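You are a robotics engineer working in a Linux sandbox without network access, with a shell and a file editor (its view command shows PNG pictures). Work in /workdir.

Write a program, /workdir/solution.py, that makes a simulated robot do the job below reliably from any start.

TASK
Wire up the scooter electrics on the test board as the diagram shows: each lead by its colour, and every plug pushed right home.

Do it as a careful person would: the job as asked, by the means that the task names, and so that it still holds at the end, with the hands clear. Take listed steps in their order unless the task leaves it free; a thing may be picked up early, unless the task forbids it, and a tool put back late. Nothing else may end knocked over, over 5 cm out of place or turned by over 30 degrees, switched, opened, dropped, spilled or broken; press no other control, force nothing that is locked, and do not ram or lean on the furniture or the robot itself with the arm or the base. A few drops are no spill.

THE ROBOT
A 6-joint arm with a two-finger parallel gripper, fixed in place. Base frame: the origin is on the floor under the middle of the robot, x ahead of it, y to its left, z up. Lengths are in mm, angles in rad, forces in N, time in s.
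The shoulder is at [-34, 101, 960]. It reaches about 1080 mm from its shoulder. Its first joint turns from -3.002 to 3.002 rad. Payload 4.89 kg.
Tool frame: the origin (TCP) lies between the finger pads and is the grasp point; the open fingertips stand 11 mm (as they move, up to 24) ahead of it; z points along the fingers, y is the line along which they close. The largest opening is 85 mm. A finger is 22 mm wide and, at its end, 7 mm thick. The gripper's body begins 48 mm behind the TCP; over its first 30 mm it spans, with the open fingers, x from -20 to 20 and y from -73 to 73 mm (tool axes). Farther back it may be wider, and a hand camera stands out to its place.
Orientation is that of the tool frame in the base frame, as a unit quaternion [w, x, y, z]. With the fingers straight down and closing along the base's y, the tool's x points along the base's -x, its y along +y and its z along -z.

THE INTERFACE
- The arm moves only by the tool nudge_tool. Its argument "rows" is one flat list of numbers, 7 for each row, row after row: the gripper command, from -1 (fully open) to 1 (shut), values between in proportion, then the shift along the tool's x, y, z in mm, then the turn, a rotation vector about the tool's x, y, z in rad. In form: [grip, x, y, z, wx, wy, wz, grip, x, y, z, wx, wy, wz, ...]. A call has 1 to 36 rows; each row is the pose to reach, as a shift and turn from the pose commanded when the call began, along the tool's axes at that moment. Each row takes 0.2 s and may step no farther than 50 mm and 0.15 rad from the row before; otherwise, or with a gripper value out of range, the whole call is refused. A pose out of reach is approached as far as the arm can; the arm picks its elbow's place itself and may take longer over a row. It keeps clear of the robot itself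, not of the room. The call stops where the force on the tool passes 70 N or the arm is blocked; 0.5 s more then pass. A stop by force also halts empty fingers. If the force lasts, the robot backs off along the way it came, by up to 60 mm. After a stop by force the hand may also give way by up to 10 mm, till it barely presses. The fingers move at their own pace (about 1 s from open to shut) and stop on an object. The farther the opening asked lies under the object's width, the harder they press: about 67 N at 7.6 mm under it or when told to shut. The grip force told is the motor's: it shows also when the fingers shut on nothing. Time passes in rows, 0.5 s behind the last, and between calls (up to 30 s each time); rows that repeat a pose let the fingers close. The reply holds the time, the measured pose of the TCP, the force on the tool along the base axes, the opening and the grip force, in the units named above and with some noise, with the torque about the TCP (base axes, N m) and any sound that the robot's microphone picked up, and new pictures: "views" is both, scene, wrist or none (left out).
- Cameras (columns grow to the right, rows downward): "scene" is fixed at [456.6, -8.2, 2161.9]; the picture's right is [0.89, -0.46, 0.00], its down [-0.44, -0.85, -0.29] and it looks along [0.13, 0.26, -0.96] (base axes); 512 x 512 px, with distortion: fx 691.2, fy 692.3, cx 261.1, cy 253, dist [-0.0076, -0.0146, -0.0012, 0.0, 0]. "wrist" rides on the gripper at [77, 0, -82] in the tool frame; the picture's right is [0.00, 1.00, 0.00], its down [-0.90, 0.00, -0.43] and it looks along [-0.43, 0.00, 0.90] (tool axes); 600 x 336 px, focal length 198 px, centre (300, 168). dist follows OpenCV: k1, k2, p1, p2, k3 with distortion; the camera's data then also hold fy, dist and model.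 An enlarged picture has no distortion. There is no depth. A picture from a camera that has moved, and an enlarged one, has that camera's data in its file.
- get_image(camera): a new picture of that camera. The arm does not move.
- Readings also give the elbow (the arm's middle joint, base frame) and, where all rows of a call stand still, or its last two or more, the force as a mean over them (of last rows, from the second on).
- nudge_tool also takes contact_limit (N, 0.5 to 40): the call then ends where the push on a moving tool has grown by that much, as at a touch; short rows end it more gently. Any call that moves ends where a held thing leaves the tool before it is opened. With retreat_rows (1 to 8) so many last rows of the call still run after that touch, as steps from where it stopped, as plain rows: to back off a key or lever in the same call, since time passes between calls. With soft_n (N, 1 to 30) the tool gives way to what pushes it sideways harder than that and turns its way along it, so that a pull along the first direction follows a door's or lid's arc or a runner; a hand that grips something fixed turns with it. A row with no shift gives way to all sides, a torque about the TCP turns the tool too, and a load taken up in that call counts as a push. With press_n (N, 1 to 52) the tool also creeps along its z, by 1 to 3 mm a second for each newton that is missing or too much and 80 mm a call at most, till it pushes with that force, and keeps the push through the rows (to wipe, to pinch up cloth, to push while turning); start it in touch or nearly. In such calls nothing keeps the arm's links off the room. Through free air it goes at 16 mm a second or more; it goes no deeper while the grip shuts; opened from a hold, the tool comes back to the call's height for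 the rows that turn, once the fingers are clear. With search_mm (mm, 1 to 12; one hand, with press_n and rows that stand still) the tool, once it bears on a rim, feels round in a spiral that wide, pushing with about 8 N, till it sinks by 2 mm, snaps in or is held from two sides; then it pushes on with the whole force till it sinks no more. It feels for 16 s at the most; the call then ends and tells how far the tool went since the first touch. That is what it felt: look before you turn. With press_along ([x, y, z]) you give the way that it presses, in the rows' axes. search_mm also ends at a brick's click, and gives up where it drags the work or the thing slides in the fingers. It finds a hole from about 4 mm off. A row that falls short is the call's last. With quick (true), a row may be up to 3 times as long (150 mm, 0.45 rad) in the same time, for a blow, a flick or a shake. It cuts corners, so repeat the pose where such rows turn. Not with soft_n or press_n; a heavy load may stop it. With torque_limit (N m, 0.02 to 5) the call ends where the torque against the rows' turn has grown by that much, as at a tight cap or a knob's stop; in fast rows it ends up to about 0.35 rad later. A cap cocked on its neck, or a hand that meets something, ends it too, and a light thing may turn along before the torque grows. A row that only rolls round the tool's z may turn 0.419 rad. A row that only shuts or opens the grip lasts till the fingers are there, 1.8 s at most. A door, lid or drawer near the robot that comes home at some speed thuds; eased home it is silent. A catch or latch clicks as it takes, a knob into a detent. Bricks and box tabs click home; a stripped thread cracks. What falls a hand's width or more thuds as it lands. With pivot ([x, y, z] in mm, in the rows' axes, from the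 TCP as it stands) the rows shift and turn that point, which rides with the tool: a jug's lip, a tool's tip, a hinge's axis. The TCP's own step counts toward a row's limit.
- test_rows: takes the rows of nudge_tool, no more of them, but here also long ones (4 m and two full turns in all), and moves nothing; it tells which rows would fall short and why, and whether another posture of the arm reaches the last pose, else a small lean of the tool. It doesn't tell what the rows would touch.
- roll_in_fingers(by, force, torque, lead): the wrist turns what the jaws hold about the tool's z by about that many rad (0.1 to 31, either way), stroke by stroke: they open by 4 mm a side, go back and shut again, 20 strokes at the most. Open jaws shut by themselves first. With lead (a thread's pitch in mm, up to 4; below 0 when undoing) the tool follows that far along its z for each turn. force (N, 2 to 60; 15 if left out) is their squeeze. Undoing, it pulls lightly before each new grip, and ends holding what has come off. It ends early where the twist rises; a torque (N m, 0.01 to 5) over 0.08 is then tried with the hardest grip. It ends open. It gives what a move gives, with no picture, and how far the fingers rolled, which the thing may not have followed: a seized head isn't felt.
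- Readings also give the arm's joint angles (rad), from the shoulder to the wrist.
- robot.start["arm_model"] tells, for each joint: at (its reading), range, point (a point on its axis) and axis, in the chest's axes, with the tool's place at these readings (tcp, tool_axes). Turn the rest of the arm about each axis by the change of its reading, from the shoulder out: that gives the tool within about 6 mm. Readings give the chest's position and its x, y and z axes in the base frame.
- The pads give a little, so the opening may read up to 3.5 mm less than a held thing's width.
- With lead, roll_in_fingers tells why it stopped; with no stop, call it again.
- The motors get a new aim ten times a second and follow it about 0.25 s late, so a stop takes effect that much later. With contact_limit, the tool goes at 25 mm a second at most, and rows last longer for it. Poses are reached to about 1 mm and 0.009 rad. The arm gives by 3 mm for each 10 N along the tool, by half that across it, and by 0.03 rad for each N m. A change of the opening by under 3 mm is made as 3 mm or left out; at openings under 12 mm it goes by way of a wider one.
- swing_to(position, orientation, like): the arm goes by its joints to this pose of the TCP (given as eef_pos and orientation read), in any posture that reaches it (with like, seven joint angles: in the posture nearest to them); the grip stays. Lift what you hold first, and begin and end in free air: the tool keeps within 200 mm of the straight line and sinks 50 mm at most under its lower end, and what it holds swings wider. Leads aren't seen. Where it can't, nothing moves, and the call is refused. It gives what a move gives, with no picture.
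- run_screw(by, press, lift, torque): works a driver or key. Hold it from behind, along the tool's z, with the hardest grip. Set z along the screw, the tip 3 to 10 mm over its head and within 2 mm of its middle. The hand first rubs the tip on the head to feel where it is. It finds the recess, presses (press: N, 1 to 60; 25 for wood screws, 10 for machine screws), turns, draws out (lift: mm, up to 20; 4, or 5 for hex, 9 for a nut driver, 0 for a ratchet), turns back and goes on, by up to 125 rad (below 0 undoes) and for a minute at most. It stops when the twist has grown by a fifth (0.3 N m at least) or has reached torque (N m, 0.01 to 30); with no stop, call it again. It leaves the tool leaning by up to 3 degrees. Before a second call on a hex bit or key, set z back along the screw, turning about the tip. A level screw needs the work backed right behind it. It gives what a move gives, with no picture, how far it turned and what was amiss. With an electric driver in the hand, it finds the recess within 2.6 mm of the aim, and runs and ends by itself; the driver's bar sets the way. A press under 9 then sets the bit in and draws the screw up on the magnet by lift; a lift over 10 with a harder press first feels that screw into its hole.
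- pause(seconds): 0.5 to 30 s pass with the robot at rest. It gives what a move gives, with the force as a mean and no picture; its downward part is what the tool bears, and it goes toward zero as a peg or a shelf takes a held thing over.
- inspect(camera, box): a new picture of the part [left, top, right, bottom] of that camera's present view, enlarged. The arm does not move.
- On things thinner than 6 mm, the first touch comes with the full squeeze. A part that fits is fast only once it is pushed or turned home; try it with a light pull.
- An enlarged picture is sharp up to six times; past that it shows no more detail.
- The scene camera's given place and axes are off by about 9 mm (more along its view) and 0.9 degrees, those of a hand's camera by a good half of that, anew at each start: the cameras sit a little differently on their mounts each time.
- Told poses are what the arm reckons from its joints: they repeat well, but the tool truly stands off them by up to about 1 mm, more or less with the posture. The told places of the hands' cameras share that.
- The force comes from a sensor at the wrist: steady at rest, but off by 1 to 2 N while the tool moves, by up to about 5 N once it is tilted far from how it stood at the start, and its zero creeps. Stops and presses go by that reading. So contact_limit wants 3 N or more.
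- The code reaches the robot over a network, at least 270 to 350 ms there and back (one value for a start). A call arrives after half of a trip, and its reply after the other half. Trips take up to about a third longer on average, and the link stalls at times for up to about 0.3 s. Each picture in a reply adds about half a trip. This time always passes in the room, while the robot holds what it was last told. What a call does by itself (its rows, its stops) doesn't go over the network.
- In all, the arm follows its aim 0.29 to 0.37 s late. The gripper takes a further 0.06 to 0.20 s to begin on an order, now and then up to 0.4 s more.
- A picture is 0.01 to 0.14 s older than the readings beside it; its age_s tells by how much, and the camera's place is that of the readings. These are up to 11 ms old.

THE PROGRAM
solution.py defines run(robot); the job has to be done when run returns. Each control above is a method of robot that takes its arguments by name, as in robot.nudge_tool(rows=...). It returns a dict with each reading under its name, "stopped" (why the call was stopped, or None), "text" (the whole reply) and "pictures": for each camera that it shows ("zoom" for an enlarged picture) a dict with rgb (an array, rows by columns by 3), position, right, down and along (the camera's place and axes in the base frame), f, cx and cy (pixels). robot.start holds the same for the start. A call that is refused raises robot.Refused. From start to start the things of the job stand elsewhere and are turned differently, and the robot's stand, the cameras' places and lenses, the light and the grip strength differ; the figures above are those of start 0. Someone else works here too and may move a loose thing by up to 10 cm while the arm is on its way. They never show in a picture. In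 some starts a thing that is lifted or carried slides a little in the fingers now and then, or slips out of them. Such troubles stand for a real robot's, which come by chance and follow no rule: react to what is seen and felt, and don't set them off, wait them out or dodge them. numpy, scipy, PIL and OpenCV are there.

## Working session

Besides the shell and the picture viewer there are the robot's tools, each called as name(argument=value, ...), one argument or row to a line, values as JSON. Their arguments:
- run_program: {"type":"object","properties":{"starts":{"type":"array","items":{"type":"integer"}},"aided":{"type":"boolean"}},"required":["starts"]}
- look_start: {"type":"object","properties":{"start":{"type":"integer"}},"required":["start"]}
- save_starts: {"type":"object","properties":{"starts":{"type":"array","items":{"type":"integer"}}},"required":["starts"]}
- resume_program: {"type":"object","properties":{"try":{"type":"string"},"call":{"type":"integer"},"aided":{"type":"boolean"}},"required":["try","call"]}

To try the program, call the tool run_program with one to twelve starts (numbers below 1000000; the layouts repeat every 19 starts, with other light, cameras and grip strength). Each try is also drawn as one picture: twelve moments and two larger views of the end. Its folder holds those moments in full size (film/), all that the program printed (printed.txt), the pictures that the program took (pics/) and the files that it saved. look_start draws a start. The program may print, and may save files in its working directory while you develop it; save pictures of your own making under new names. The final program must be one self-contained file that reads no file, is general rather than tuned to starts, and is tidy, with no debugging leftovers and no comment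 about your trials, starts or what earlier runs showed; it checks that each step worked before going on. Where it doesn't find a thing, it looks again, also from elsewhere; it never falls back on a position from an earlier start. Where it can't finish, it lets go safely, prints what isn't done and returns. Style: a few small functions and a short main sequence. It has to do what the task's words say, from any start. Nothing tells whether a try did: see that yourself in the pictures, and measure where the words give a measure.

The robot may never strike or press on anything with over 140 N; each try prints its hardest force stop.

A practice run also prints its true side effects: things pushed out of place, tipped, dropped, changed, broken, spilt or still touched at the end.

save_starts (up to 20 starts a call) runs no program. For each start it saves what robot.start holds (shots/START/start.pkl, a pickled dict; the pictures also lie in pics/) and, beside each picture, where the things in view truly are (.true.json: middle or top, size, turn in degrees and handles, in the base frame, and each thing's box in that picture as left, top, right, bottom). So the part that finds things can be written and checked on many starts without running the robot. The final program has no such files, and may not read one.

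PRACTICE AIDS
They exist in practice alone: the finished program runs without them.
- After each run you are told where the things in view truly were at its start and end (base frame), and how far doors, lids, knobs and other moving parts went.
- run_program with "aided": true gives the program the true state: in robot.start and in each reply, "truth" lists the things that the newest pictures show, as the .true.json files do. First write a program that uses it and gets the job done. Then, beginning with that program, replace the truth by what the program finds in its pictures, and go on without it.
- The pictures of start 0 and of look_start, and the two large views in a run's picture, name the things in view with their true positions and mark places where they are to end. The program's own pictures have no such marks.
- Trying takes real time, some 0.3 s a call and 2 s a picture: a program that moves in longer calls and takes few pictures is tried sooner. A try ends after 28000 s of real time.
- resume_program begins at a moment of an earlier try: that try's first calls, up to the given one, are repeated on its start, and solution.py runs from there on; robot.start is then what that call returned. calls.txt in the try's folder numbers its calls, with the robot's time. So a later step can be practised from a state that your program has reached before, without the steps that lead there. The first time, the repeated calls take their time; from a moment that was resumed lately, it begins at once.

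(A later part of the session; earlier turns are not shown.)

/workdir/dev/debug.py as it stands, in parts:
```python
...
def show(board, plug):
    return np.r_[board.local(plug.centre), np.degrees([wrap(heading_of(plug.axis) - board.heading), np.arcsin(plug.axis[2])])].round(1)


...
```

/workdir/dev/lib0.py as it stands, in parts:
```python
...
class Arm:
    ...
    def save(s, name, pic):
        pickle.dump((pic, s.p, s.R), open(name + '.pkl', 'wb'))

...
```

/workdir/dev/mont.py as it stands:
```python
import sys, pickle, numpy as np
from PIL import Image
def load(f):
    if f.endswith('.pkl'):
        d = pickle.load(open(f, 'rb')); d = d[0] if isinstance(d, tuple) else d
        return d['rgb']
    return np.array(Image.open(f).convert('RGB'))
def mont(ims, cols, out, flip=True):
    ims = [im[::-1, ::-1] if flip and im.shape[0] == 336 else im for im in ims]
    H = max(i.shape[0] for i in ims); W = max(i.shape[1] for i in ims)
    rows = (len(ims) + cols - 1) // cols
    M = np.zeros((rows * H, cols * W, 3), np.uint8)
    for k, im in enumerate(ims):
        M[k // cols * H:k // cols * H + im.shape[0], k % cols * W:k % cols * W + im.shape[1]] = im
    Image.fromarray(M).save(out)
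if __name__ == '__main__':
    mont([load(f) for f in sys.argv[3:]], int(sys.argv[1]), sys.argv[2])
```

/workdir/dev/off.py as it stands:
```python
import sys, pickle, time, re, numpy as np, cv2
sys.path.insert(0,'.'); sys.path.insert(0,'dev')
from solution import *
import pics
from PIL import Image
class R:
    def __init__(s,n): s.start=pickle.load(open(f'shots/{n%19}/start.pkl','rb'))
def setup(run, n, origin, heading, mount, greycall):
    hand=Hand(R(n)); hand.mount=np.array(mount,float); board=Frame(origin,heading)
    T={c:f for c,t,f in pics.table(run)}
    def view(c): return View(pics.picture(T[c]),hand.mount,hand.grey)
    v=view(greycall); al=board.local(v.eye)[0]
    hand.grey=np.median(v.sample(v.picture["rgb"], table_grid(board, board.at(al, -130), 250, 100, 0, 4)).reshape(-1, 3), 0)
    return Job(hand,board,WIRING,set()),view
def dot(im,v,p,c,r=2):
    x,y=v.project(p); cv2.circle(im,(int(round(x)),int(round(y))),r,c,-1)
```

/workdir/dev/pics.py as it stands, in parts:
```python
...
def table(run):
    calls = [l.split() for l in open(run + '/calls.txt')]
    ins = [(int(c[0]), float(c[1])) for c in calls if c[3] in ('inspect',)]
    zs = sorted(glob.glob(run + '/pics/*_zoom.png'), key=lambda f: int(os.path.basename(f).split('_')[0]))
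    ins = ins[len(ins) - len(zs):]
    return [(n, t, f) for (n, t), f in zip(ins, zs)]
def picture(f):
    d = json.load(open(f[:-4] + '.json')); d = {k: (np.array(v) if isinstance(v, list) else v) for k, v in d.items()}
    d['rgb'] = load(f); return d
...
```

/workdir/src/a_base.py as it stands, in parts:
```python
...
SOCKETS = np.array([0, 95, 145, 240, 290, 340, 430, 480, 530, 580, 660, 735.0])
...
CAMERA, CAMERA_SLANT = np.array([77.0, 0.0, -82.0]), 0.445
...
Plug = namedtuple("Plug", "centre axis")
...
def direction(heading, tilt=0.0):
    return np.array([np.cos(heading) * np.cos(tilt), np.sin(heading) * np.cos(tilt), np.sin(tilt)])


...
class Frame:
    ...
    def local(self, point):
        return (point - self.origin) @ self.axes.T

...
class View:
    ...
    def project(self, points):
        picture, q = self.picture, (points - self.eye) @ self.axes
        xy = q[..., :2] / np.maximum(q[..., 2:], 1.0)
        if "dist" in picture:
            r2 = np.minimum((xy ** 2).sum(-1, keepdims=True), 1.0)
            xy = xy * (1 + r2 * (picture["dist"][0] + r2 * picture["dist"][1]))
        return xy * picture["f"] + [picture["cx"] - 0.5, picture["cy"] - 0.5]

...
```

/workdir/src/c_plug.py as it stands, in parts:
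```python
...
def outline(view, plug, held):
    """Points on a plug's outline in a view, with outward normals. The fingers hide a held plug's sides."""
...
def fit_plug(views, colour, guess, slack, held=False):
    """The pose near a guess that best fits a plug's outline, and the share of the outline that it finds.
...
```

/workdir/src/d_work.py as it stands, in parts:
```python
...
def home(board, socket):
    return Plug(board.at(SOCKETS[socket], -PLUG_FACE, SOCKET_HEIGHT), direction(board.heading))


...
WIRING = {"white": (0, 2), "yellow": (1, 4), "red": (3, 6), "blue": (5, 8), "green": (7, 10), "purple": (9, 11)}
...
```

View /workdir/tmp/m.png

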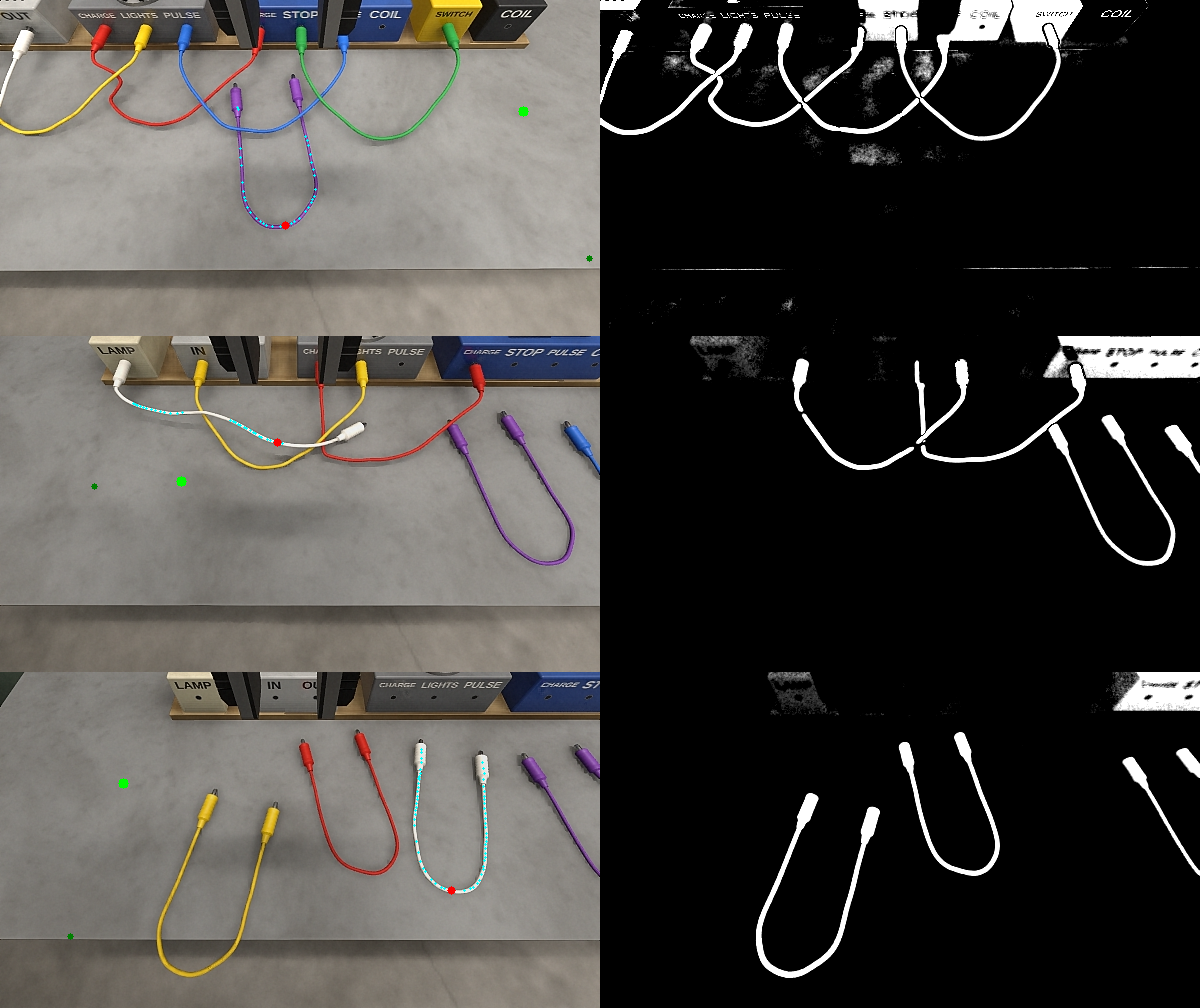

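run_program(
  starts=[1,6],
)

```text
start 1: the program ran to its end; ended at 706 s after 315 calls; force stops 0; side effects: none; picture: runs/011_start1/film.png
truly, at the start (base frame, mm): yellow lead middle [347.0, 301.0, 743.0]; yellow plug middle [406.0, 380.0, 746.0], turned -58.0 degrees; yellow plug middle [444.0, 319.0, 746.0], turned -58.0 degrees; red lead middle [513.0, 255.0, 743.0]; red plug middle [533.0, 352.0, 746.0], turned -33.0 degrees; red plug middle [593.0, 313.0, 746.0], turned -33.0 degrees; white lead middle [571.0, 175.0, 743.0]; white plug middle [631.0, 253.0, 746.0], turned -59.0 degrees; white plug middle [669.0, 191.0, 746.0], turned -59.0 degrees; purple lead middle [686.0, 50.0, 743.0]; purple plug middle [708.0, 146.0, 746.0], turned -35.0 degrees; purple plug middle [768.0, 105.0, 746.0], turned -35.0 degrees; blue lead middle [782.0, -51.0, 743.0]; blue plug middle [808.0, 44.0, 746.0], turned -36.0 degrees; blue plug middle [866.0, 1.0, 746.0], turned -36.0 degrees; green lead middle [866.0, -129.0, 743.0]
truly, at the end (base frame, mm): yellow lead middle [555.0, 288.0, 769.0]; yellow plug middle [539.0, 412.0, 782.0], turned -45.0 degrees; yellow plug middle [677.0, 274.0, 782.0], turned -45.0 degrees; red lead middle [654.0, 187.0, 766.0]; red plug middle [642.0, 309.0, 782.0], turned -45.0 degrees; red plug middle [776.0, 175.0, 782.0], turned -46.0 degrees; white lead middle [354.0, 341.0, 743.0]; white plug middle [395.0, 422.0, 747.0], turned -45.0 degrees; white plug middle [426.0, 403.0, 746.0], turned -33.0 degrees; purple lead middle [878.0, -45.0, 768.0]; purple plug middle [882.0, 69.0, 782.0], turned -45.0 degrees; purple plug middle [992.0, -41.0, 782.0], turned -45.0 degrees; blue lead middle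 [725.0, 117.0, 768.0]; blue plug middle [712.0, 238.0, 783.0], turned -45.0 degrees; blue plug middle [847.0, 104.0, 782.0], turned -45.0 degrees; green lead middle [818.0, 20.0, 769.0]
.4 -6.3 -0.8] [-2.4 -7.9 -0.8]  12.9
   at [-0.4 -6.3 -0.8] [-2.4 -7.9 -0.8]  12.9
   at [-0.4 -6.3 -0.8] [-2.4 -7.9 -0.8]  12.9
   at [-0.1  1.6 -1. ] [-0.9 -3.2 -2.2] heard: snap 12.9
  snapped at 28 -1.6
white [0, 2] [([344., -73., -10.]), ([274., -56., -10.])] t 455.1
  AWKWARD the lead lies under another
  spot [  20.  -100.     6.5    0.     0. ] 0.13
  tow [ 270. -215.    2.] lag 155 longest 200 turn 0.25
  down [ 0.4 -0.3 -0.1]
  gap 2.3
white [0, 2] [([  67., -109.,    0.]), ([ -16., -112.,  -10.])] t 492.3
  crowding 0.0
  plug [  66.2 -112.     6.4    1.5   -2.2] 0.96 lean 0.2
  down [ 0.1 -0.  -0.3]
  gap 12.9
  in hand [ 1.5  0.1 -0.2] [ 0.4 -0.9] 0.62
  spot [  20.  -100.     6.5    0.     0. ] 0.13
  FAILED the plug did not go in
white [0, 2] [([ -16., -109.,    0.]), ([ 22., -97.,  10.])] t 530.4
  crowding 0.0
  plug [  22.2 -100.5    6.    13.3   -2.3] 0.99 lean 0.2
  down [0.1 0.2 0.5]
  gap 12.9
  in hand [ 1.3  1.6 -2. ] [0.  1.9] 0.54
  spot [  20.  -100.     6.5    0.     0. ] 0.13
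  FAILED the plug did not go in
white [0, 2] [([ 22., -97.,  10.]), ([ -16., -108.,    0.])] t 570.2
  crowding 0.0
  plug [ 21.8 -99.9   6.3  13.2  -1.5] 0.97 lean 0.2
  down [0.2 0.2 0.5]
  gap 12.9
  in hand [ 1.5  0.9 -0.4] [ 0.1 -0.8] 0.58
  spot [  20.  -100.     6.5    0.     0. ] 0.13
  FAILED the plug did not go in
white [0, 2] [([ 22., -97.,  10.]), ([ -16., -108.,    0.])] t 610.1
  crowding 0.0
  plug [  21.6 -100.2    6.2   13.2   -1.3] 0.97 lean 0.2
  down [-0.2  0.1 -0.1]
  gap 12.9
  in hand [1.2 0.4 0. ] [ 0.7 -3.1] 0.58
  spot [  20.  -100.     6.5    0.     0. ] 0.13
  FAILED the plug did not go in
white [0, 2] [([ 20., -96.,  10.]), ([ -14., -108.,    0.])] t 649.8
  crowding 0.0
  plug [ 21.1 -99.2   6.3  12.7  -1.3] 0.99 lean 0.2
  down [0.1 0.2 0.7]
  gap 12.9
  in hand [ 1.5  1.3 -0.3] [ 0.5 -1.7] 0.62
  spot [  20.  -100.     6.5    0.     0. ] 0.13
  FAILED the plug did not go in
 socket 0 [ 0.3 -2.5 -0. ] [-0.   0.1] 0.08
 socket 1 [ 0.2  1.2 -3.6] [-0.1 -0.8] 1.0
 socket 2 [ 0. -0.  0.] [ 0. -0.] 0.0
 socket 3 [-0.8  1.  -2.9] [ 0.6 -1. ] 1.0
 socket 4 [-0.3  1.3 -3.8] [-0.4 -1. ] 1.0
 socket 5 [ 0.2 -0.  -0.2] [-0.6 -8.1] 1.0
 socket 6 [-1.   1.1 -2.8] [-0.6 -1.2] 1.0
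 socket 7 [-0.   1.6 -4.1] [ 0.4 -0.8] 1.0
 socket 8 [ 0.7  1.4 -3.4] [-0.1 -0.5] 1.0
 socket 9 [-0.8  0.6 -2.4] [ 0.4 -0.7] 1.0
 socket 10 [-0.2  1.2 -5.4] [ 0.6 -0.7] 0.89
 socket 11 [ 1.2  0.7 -2.6] [ 0.4 -0.7] 1.0
seated [1, 3, 4, 5, 6, 7, 8, 9, 10, 11] 705.3

start 6: the program ran to its end; ended at 647 s after 300 calls; force stops 0; side effects: none; picture: runs/011_start6/film.png
truly, at the start (base frame, mm): yellow lead middle [285.0, 536.0, 743.0]; yellow plug middle [332.0, 623.0, 746.0], turned -50.0 degrees; yellow plug middle [378.0, 568.0, 746.0], turned -50.0 degrees; red lead middle [364.0, 319.0, 742.0]; red plug middle [416.0, 403.0, 746.0], turned -54.0 degrees; red plug middle [459.0, 345.0, 746.0], turned -54.0 degrees; white lead middle [473.0, 367.0, 743.0]; white plug middle [522.0, 453.0, 746.0], turned -51.0 degrees; white plug middle [567.0, 397.0, 746.0], turned -51.0 degrees; purple lead middle [543.0, 214.0, 743.0]; purple plug middle [559.0, 311.0, 746.0], turned -31.0 degrees; purple plug middle [621.0, 274.0, 746.0], turned -31.0 degrees; blue lead middle [514.0, 158.0, 743.0]; blue plug middle [556.0, 248.0, 747.0], turned -45.0 degrees; blue plug middle [605.0, 195.0, 746.0], turned -46.0 degrees; green lead middle [688.0, 142.0, 743.0]
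truly, at the end (base frame, mm): yellow lead middle [449.0, 465.0, 769.0]; yellow plug middle [433.0, 589.0, 782.0], turned -45.0 degrees; yellow plug middle [571.0, 451.0, 782.0], turned -46.0 degrees; red lead middle [544.0, 379.0, 766.0]; red plug middle [536.0, 486.0, 782.0], turned -45.0 degrees; red plug middle [669.0, 352.0, 782.0], turned 133.0 degrees; white lead middle [358.0, 544.0, 766.0]; white plug middle [366.0, 656.0, 782.0], turned -46.0 degrees; white plug middle [469.0, 554.0, 782.0], turned -45.0 degrees; purple lead middle [772.0, 132.0, 767.0]; purple plug middle [776.0, 245.0, 782.0], turned -44.0 degrees; purple plug middle [886.0, 136.0, 782.0], turned -45.0 degrees; blue lead middle [619.0, 294.0, 767.0]; blue plug middle [607.0, 415.0, 782.0], turned -44.0 degrees; blue plug middle [741.0, 281.0, 782.0], turned -45.0 degrees; green lead middle [712.0, 197.0, 767.0]
2  1.  -0.4] [-4.5 -4.2  1. ] heard: snap 12.9
  snapped at 28 -1.0
purple [11] [([ 762., -103.,  -60.])] t 484.2
  crowding 0.0
  plug [ 760.4 -103.5    5.9  -59.4   -2.7] 1.0 lean 0.2
  down [-0.1  0.   0.2]
  gap 12.9
  in hand [-0.5  0.8 -0.5] [-0.2 -0.9] 1.0
   at [ -1.  -21.4  -0.8] [-1.5 -0.4  0. ]  12.9
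   at [-0.1 -7.5 -0.4] [ -2.1 -11.    2.3]  12.9
   at [-0.1 -7.5 -0.4] [ -2.1 -11.    2.3]  12.9
   at [-0.1 -7.5 -0.4] [ -2.1 -11.    2.3]  12.9
    stop stopped in row 12: the force on the tool changed by as much as was asked; the commanded po
   at [ 0.   0.1 -0.4] [-2.6 -0.8  2.7] heard: snap 12.9
  snapped at 28 -0.1
white [0, 2] [([330., -50., -10.]), ([258., -43., -10.])] t 522.8
  AWKWARD the lead lies under another
  spot [  20.  -100.     6.5    0.     0. ] 0.13
  tow [ 281. -200.    2.] lag 154 longest 199 turn 0.08
  down [-0.1  0.1 -0.2]
  gap 2.8
white [0, 2] [([ -16., -110.,  -10.]), ([  67., -106.,  -10.])] t 564.1
  crowding 0.0
  plug [  66.1 -108.5    6.3   -5.1   -1. ] 0.97 lean 0.2
  down [-0.4  0.   0. ]
  gap 12.9
  in hand [-0.9  0.5 -0.1] [ 0.  -2.7] 0.75
   at [ -1.1 -21.8  -0.7] [-1.4 -0.6  0.2]  12.9
   at [ 0.3 -5.4 -0.3] [-1.3 -5.9  0.3]  12.9
   at [ 0.3 -5.4 -0.3] [-1.3 -5.9  0.3]  12.9
   at [ 0.3 -5.4 -0.3] [-1.3 -5.9  0.3]  12.9
   at [ 0.1  1.2 -0.6] [ 0.7 -2.7  0.2] heard: snap 12.9
  snapped at 28 -1.2
white [0] [([ -12., -104.,   50.])] t 598.6
  crowding 0.0
  plug [  -9.7 -106.7    6.1   49.4   -0.6] 0.97 lean 0.2
  down [ 0.3 -0.2  0.6]
  gap 12.9
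  in hand [-0.6 -0.3  0.1] [ 0.4 -1.2] 1.0
   at [ -1.2 -22.1  -0.1] [-1.6 -0.6 -0.1]  12.9
   at [ 0.2 -6.3 -0.4] [ 0.5 -6.6 -0.2]  12.9
   at [ 0.2 -6.3 -0.4] [ 0.5 -6.6 -0.2]  12.9
   at [ 0.2 -6.3 -0.4] [ 0.5 -6.6 -0.2]  12.9
    stop stopped in row 11: the force on the tool changed by as much as was asked; the commanded po
   at [ 0.2  0.3 -0.6] [-0.6  1.3 -1. ] heard: snap 12.9
  snapped at 28 -0.3
 socket 0 [ 0.3  0.4 -0.2] [ 2.  -7.2] 1.0
 socket 1 [ 1.   1.9 -4.6] [ 0.1 -0.4] 1.0
 socket 2 [ 2.9  2.6 -7.1] [-0.   0.3] 0.94
 socket 3 [-0.6  1.2 -2.8] [ 0.2 -0.6] 1.0
 socket 4 [-0.1  1.3 -3.6] [-0.5 -0.4] 1.0
 socket 5 [ 1.3  1.4 -3.5] [ 1.  -0.7] 1.0
 socket 6 [-1.5  0.7 -2.9] [-1.5 -1.2] 1.0
 socket 7 [ 0.   1.9 -5.5] [ 0.7 -0.2] 1.0
 socket 8 [ 0.9  1.3 -4.2] [ 0.2 -0.4] 1.0
 socket 9 [-1.1  1.1 -2.6] [ 0.5 -0.7] 1.0
 socket 10 [-0.3  2.3 -8.5] [1.1 0.1] 0.86
 socket 11 [ 1.5  1.6 -4.4] [ 0.1 -0.4] 1.0
seated [0, 1, 2, 3, 4, 5, 6, 7, 8, 9, 10, 11] 646.3
```

```bash
cd /workdir && cat > dev/sum.sh <<'E'
#!/bin/sh
grep -v '^   at\|^survey\|^ socket\|^  down\|^  gap 12.9\|crowding 0.0\|stop stopped in row 1[0-9]: the force' $1/printed.txt | cut -c1-150 | sed 's/  */ /g; s/\[ /[/g; s/ \]/]/g' | awk '/^[a-z]/{printf "\n"} {printf "%s |", $0}'; echo
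E
chmod +x dev/sum.sh; dev/sum.sh runs/011_start1 | head -14; dev/sum.sh runs/011_start6; grep inspect runs/011_start1/calls.txt | awk '$2>490 && $2<570' | tr '\n' ';'; grep inspect runs/011_start6/calls.txt | awk '$2>560' | tr '\n' ';'
```

```text
red [3, 6] [([204., -43., 10.]), ([133., -58., 10.])] t 34.6 | plug [203.4 -45.7 6.6 12.2 -2.] 1.0 lean 0.2 | in hand [1.7 1.4 -1.1] [-0. 0.2] 1.0 | snapped at 28 -1.3 |
red [3] [([224., -98., 60.])] t 76.1 | plug [226.1 -99.9 6.3 62. -2.6] 1.0 lean 0.2 | in hand [0.6 1.5 -0.8] [0.5 -0.8] 0.92 | snapped at 28 -1.5 |
blue [5, 8] [([546., -82., 10.]), ([616., -73., 10.])] t 110.9 | plug [545.5 -83.8 5.6 8.7 -2.2] 1.0 lean 0.2 | in hand [1.5 2.3 -2.5] [0.1 1.4] 0.96 | snapped at 28 -2.4 |
blue [8] [([544., -100., -60.])] t 151.7 | plug [540.2 -103.1 6.8 -63.7 -4.4] 1.0 lean 0.2 | in hand [1.8 -0.3 -1.] [-0.1 -1.3] 1.0 | snapped at 28 -2.0 |
yellow [1, 4] [([23., -128., -10.]), ([92., -146., -10.])] t 187.6 | plug [93.4 -146.4 6.2 -12.9 -2.1] 1.0 lean 0.2 | in hand [1.3 0.5 -1.3] [0.3 0.1] 1.0 | snapped at 28 -1.3 |
yellow [1] [([88., -136., 80.])] t 227.6 | plug [89.6 -136.1 6. 77.7 -2.] 1.0 lean 0.2 | in hand [1.7 1.5 -1.2] [0.6 0.3] 1.0 | snapped at 28 -1.5 |
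green [7, 10] [([747., -73., 0.]), ([675., -70., 0.])] t 264.4 | plug [674.9 -72.4 5.9 -0.9 -1.9] 1.0 lean 0.2 | in hand [1.5 0.8 -1.4] [-0.2 0.3] 1.0 | snapped at 40 -1.3 |
green [10] [([682., -97., -60.])] t 307.6 | plug [679.4 -99.5 6. -63.8 -2.2] 0.99 lean 0.2 | in hand [1.2 1. -2.2] [0. 0.9] 1.0 | snapped at 28 -2.1 |
purple [9, 11] [([403., -80., 10.]), ([472., -78., 20.])] t 342.9 | AWKWARD the lead lies under another | spot [737.5 -100. 6.5 0. 0.] 0.2 | tow [451. -221. 2.] lag 143 longest 188 turn -0.09 | gap 2.3 |
purple [9, 11] [([691., -100., 10.]), ([768., -106., 20.])] t 379.8 | plug [692.2 -102.9 6.5 6.9 -2.4] 1.0 lean 0.2 | in hand [1.4 0.8 -0.4] [0.1 -0.2] 1.0 | snapped at 28 -0.8 |
purple [11] [([760., -102., -60.])] t 416.8 | plug [758.5 -101.7 5.5 -55.5 -1.3] 1.0 lean 0.2 | in hand [0.5 -0.3 -1.1] [-0.3 0.3] 1.0 | snapped at 28 -1.6 |
white [0, 2] [([344., -73., -10.]), ([274., -56., -10.])] t 455.1 | AWKWARD the lead lies under another | spot [20. -100. 6.5 0. 0.] 0.13 | tow [270. -215. 2.] lag 155 longest 200 turn 0.25 | gap 2.3 |
white [0, 2] [([67., -109., 0.]), ([-16., -112., -10.])] t 492.3 | plug [66.2 -112. 6.4 1.5 -2.2] 0.96 lean 0.2 | in hand [1.5 0.1 -0.2] [0.4 -0.9] 0.62 | spot [20. -100. 6.5 0. 0.] 0.13 | FAILED the plug did not go in |

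red [3, 6] [([286., -168., -10.]), ([216., -157., -10.])] t 33.1 | crowding 2.7 | AWKWARD a cord is in the fingers' way | spot [155. -125. 6.5 0. 0.] 0.61 | tow [199. -251. 2.] lag 103 longest 160 turn 0.52 | gap 2.8 |
red [3, 6] [([132., -152., 40.]), ([270., -196., -60.])] t 65.2 | crowding 3.4 | plug [270.7 -197.4 10.4 -63. 1.7] 1.0 lean 0.2 | in hand [-0.7 1.4 -0.3] [-0.2 3.3] 1.0 | snapped at 28 -1.0 |
red [3] [([228., -176., 90.])] t 105.4 | crowding 4.3 | AWKWARD a cord is in the fingers' way | spot [180. -80. 6.5 85.9 0.] 0.32 | tow [274. -174. 2.] lag 47 longest 87 turn -0.11 | gap 7.1 |
red [3] [([199., -73., 40.])] t 142.2 | plug [202. -75.6 6.3 36.9 -2.] 1.0 lean 0.2 | in hand [-0.2 0. -0.1] [0. -0.3] 1.0 | snapped at 28 -0.9 |
blue [5, 8] [([494., -169., 0.]), ([424., -166., 0.])] t 176.0 | plug [422.6 -168.4 7.1 0.4 -4.2] 1.0 lean 0.2 | in hand [-0.6 1. -1.6] [-0.1 -0.7] 1.0 | snapped at 28 -1.3 |
blue [8] [([494., -186., -70.])] t 212.0 | plug [492.9 -187. 6.2 -71.2 -4.] 1.0 lean 0.2 | in hand [-1.2 4.8 -3.3] [-0.2 2.3] 1.0 | snapped at 52 -5.3 |
yellow [1, 4] [([-1., -58., 0.]), ([71., -64., 0.])] t 257.4 | plug [71.5 -67. 5.9 -5.2 -2.8] 1.0 lean 0.2 | in hand [-0.7 0.4 -0.7] [0. 0.] 1.0 | snapped at 28 -1.0 |
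yellow [1] [([89., -96., 60.])] t 298.1 | plug [92.2 -99.1 6.5 64.8 -2.3] 1.0 lean 0.2 | in hand [-0.5 0.8 -1.] [0.4 -0.4] 1.0 | snapped at 28 -1.4 |
green [7, 10] [([598., -46., -20.]), ([664., -78., -30.])] t 332.2 | plug [597.4 -50.8 6.1 -24.9 -3.2] 0.94 lean 0.2 | in hand [-1.1 1.2 -0.9] [-0. -1.2] 1.0 | snapped at 40 -1.2 |
green [10] [([658., -80., -50.])] t 371.5 | plug [656.1 -82.3 6.2 -50.2 -3.7] 0.85 lean 0.2 | in hand [-0.4 1.1 -0.5] [-0.3 -1.6] 1.0 | snapped at 28 -0.8 |
purple [9, 11] [([450., -64., 0.]), ([370., -50., 0.])] t 405.2 | AWKWARD the lead lies under another | spot [737.5 -100. 6.5 0. 0.] 0.2 | tow [387. -204. 2.] lag 149 longest 195 turn 0.16 | gap 2.3 |
purple [9, 11] [([694., -104., 0.]), ([772., -104., 10.])] t 447.2 | plug [694.5 -108.5 6.6 1.6 -2.7] 1.0 lean 0.2 | in hand [-0.9 0.9 -0.9] [0.1 0.3] 1.0 | snapped at 28 -1.0 |
purple [11] [([762., -103., -60.])] t 484.2 | plug [760.4 -103.5 5.9 -59.4 -2.7] 1.0 lean 0.2 | in hand [-0.5 0.8 -0.5] [-0.2 -0.9] 1.0 | snapped at 28 -0.1 |
white [0, 2] [([330., -50., -10.]), ([258., -43., -10.])] t 522.8 | AWKWARD the lead lies under another | spot [20. -100. 6.5 0. 0.] 0.13 | tow [281. -200. 2.] lag 154 longest 199 turn 0.08 | gap 2.8 |
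white [0, 2] [([-16., -110., -10.]), ([67., -106., -10.])] t 564.1 | plug [66.1 -108.5 6.3 -5.1 -1.] 0.97 lean 0.2 | in hand [-0.9 0.5 -0.1] [0. -2.7] 0.75 | snapped at 28 -1.2 |
white [0] [([-12., -104., 50.])] t 598.6 | plug [-9.7 -106.7 6.1 49.4 -0.6] 0.97 lean 0.2 | in hand [-0.6 -0.3 0.1] [0.4 -1.2] 1.0 | snapped at 28 -0.3 |
seated [0, 1, 2, 3, 4, 5, 6, 7, 8, 9, 10, 11] 646.3 |
219 492.6 s inspect;221 495.1 s inspect;223 497.5 s inspect;228 512.6 s inspect;235 530.7 s inspect;237 533.2 s inspect;239 535.6 s inspect;244 552.3 s inspect;250 564.4 s inspect;252 566.8 s inspect;254 569.2 s inspect;259 584.2 s inspect;267 599.0 s inspect;269 602.0 s inspect;271 604.4 s inspect;276 617.5 s inspect;284 631.3 s inspect;285 631.9 s inspect;286 632.4 s inspect;288 634.8 s inspect;289 635.3 s inspect;290 635.9 s inspect;292 639.2 s inspect;293 639.8 s inspect;294 640.2 s inspect;296 642.5 s inspect;297 643.0 s inspect;298 643.5 s inspect;300 646.6 s inspect;
```

```bash
cd /workdir && S=0.75 python3 dev/pics.py runs/011_start1 3 tmp/m1.png 219 228 244 && S=0.75 python3 dev/pics.py runs/011_start6 3 tmp/m2.png t30-146 259 276 300 && python3 - <<'E'
from PIL import Image; import numpy as np
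Image.fromarray(np.vstack([np.array(Image.open(f'/workdir/tmp/m{k}.png')) for k in (1,2)])).save('/workdir/tmp/m.png')
E
grep -A14 '^blue \[8\]' runs/011_start6/printed.txt | cut -c1-120
```

```text
3
16
blue [8] [([ 494., -186.,  -70.])] t 212.0
  crowding 0.0
  plug [ 492.9 -187.     6.2  -71.2   -4. ] 1.0 lean 0.2
  down [-0.8  0.4  0.1]
  gap 12.9
  in hand [-1.2  4.8 -3.3] [-0.2  2.3] 1.0
   at [ -1.2 -18.3  -2.7] [-1.8 -0.4 -0.2]  12.9
   at [ 0.2 -4.6 -0.9] [-1.1 -2.3 -1.1]  12.9
   at [ 0.2 -4.6 -0.9] [-1.1 -2.3 -1.1]  12.9
   at [ 0.2 -4.6 -0.9] [-1.1 -2.3 -1.1]  12.9
    stop stopped in row 10: the force on the tool changed by as much as was asked; the commanded po
   at [ 0.1 -1.5 -1.5] [-1.1 -1.3 -4. ]  12.9
   at [ 0.1 -1.5 -1.5] [-1.1 -1.3 -4. ]  12.9
    stop stopped in row 10: the force on the tool changed by as much as was asked; the commanded po
   at [ 0.2 -0.9 -1.1] [-2.8 -1.8  0.9]  12.9
```

View /workdir/tmp/m.png

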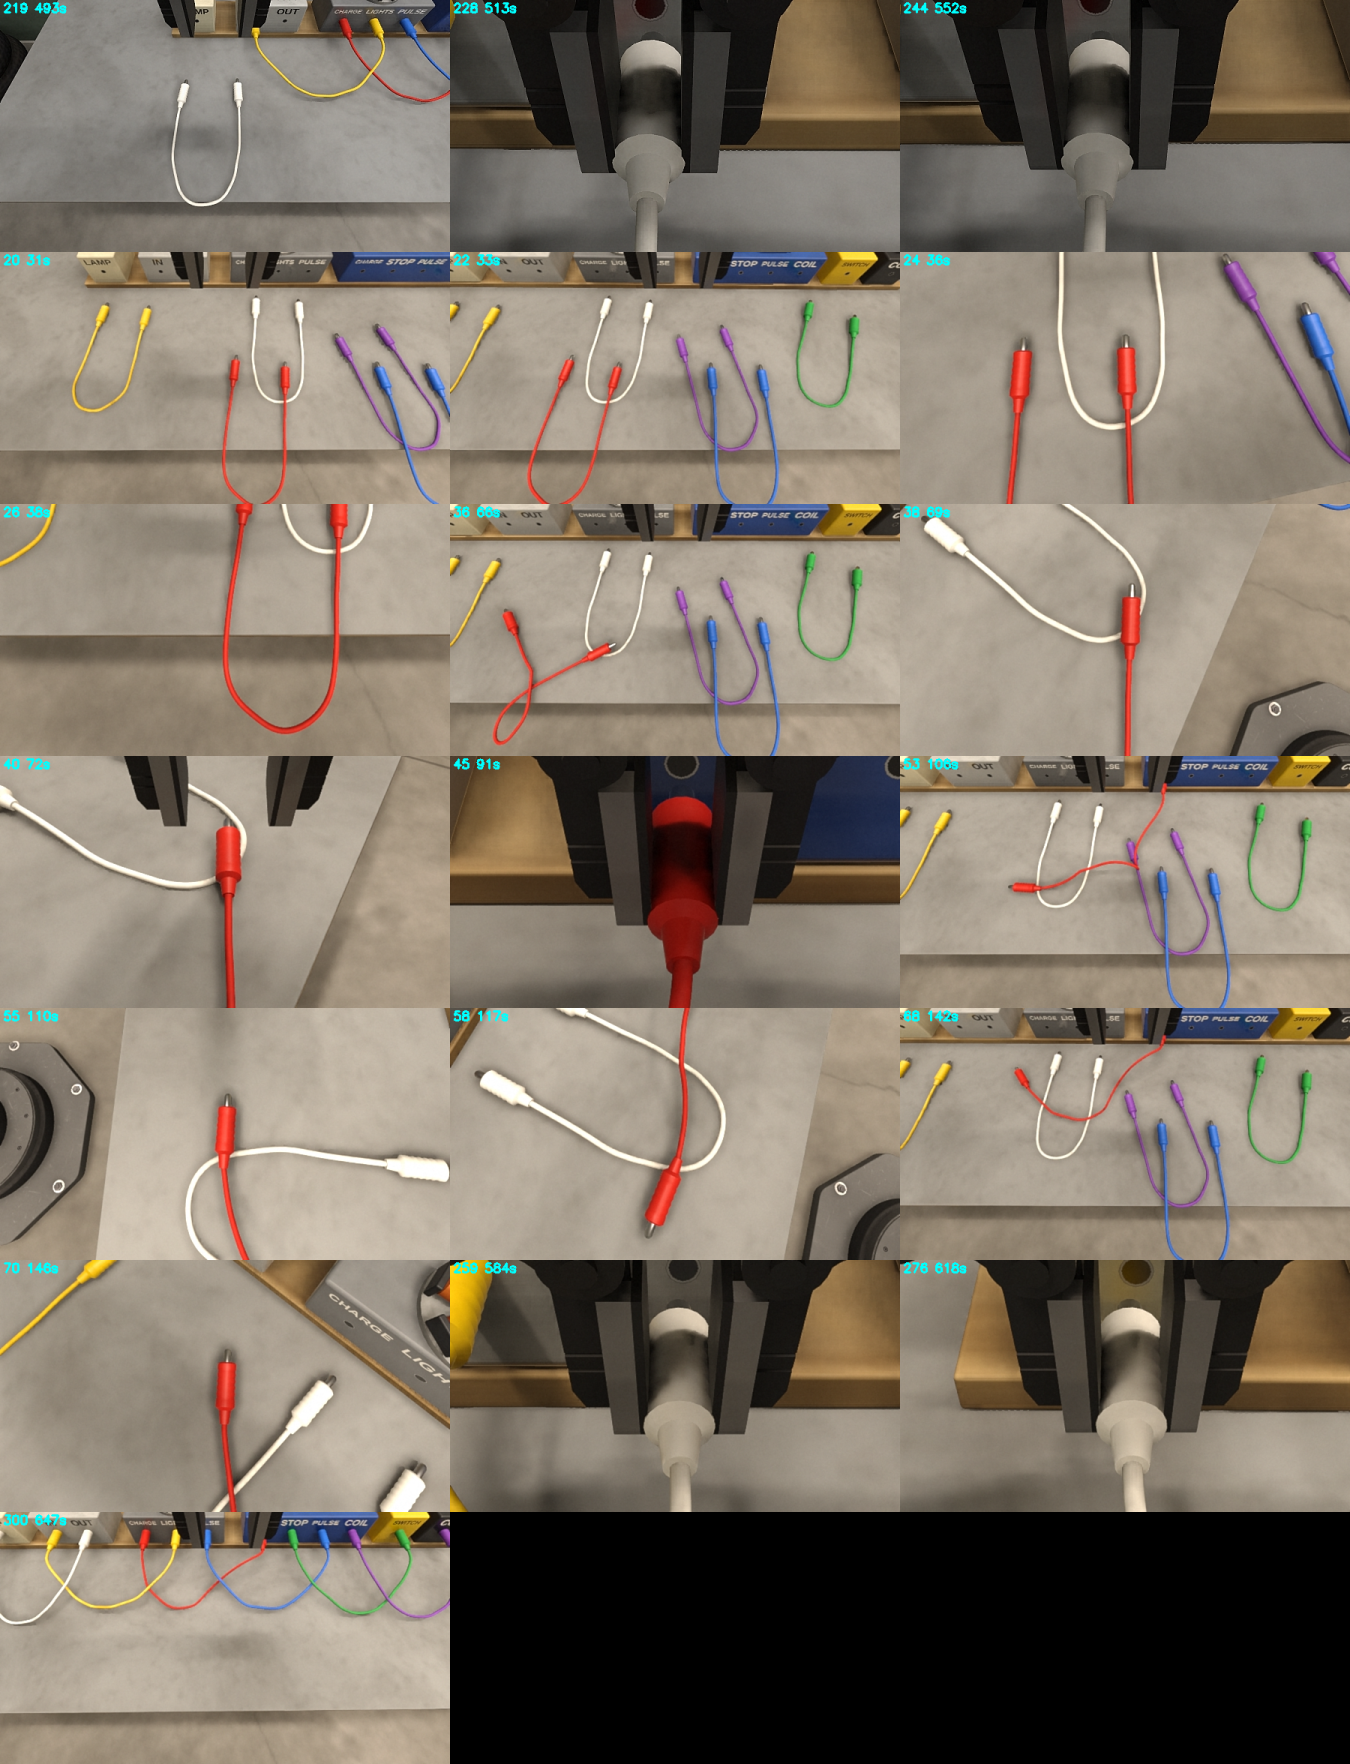

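```bash
cd /workdir && cat > dev/runlib.py <<'E'
from off import *
import glob, json
def load_run(run):
    txt=open(run+'/printed.txt').read(); n=int(run.split('start')[1])
    l=[l for l in txt.splitlines() if l.startswith('survey')][-1]
    nums=[float(x) for x in re.findall(r'-?\d+\.?\d*(?:e-?\d+)?',l)]
    origin,heading,mount=nums[2:5],nums[5],nums[6:-1]
    mount=(mount+[0,0,0])[:6]
    T=pics.table(run); g=next(c for c,t,f in T if abs(json.load(open(f[:-4]+'.json'))['f']-297)<6)
    job,view=setup(run,n,origin,heading,mount,g)
    return job,view,T,txt
def tool_of(pic):
    C=np.column_stack([pic['right'],pic['down'],pic['along']]); a=CAMERA_SLANT
    L=np.array([[0,1,0],[-np.cos(a),0,-np.sin(a)],[-np.sin(a),0,np.cos(a)]]).T
    R=C@L.T; return pic['position']-R@CAMERA,R
def zoom_of(f): return json.load(open(f[:-4]+'.json'))['f']/198.3
def held_views(run):
    job,view,T,txt=load_run(run); b=job.board; out=[]
    for c,t,f in T:
        if abs(zoom_of(f)-4.5)<0.15:
            v=view(c); p,R=tool_of(v.picture)
            al=b.local(p)[0]; s=np.abs(SOCKETS-al).argmin(); col=next(k for k,e in WIRING.items() if s in e)
            out.append((c,v,col,Plug(home(b,s).centre-22*direction(b.heading),direction(b.heading)),b))
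    return out
E
cat > dev/t7.py <<'E'
from runlib import *
ims=[]
for run,sel in (('runs/011_start1',(0,3,10,11)),('runs/011_start6',(3,4,7,10))):
    H=held_views(run)
    for k in sel:
        c,v,col,g,b=H[k]
        seen,share=fit_plug([v],col,g,[1.5,1.5,1.5,.03,.08],held=True)
        im=np.clip(255*(v.picture['rgb']/255.)**0.6,0,255).astype(np.uint8); im=cv2.resize(im,None,fx=2,fy=2,interpolation=cv2.INTER_CUBIC)
        for p in outline(v,seen,True)[0]:
            x,y=2*v.project(p)+.5; cv2.circle(im,(int(x),int(y)),2,(0,255,255),-1)
        x=int(2*v.project(seen.centre)[0]); ims.append(im[::-1,x+180:x-180:-1]); print(col,(b.axes@(seen.centre-g.centre)).round(1),show(b,seen)[3:],round(share,2))
Image.fromarray(np.vstack([np.hstack(ims[:4]),np.hstack(ims[4:])])).save('tmp/m.png')
E
python3 dev/t7.py
```

```text
red [ 1.4  1.5 -0.6] [-0.  0.] 1.0
blue [ 1.5 -0.3 -1.2] [-0.1 -1.3] 1.0
white [ 2.8 -0.5 -0. ] [ 8.1 -0.4] 0.38
white [ 1.4 -0.7 -1. ] [-0.2 -0.7] 0.5
blue [-1.8  3.7 -1.4] [-0.1  2.2] 0.96
yellow [-2.   0.2 -0.5] [0.  0.8] 1.0
green [-1.2  2.1 -0.3] [-0.2 -1.1] 1.0
white [-1.6  0.4 -0.1] [0.2 0.4] 0.62
```

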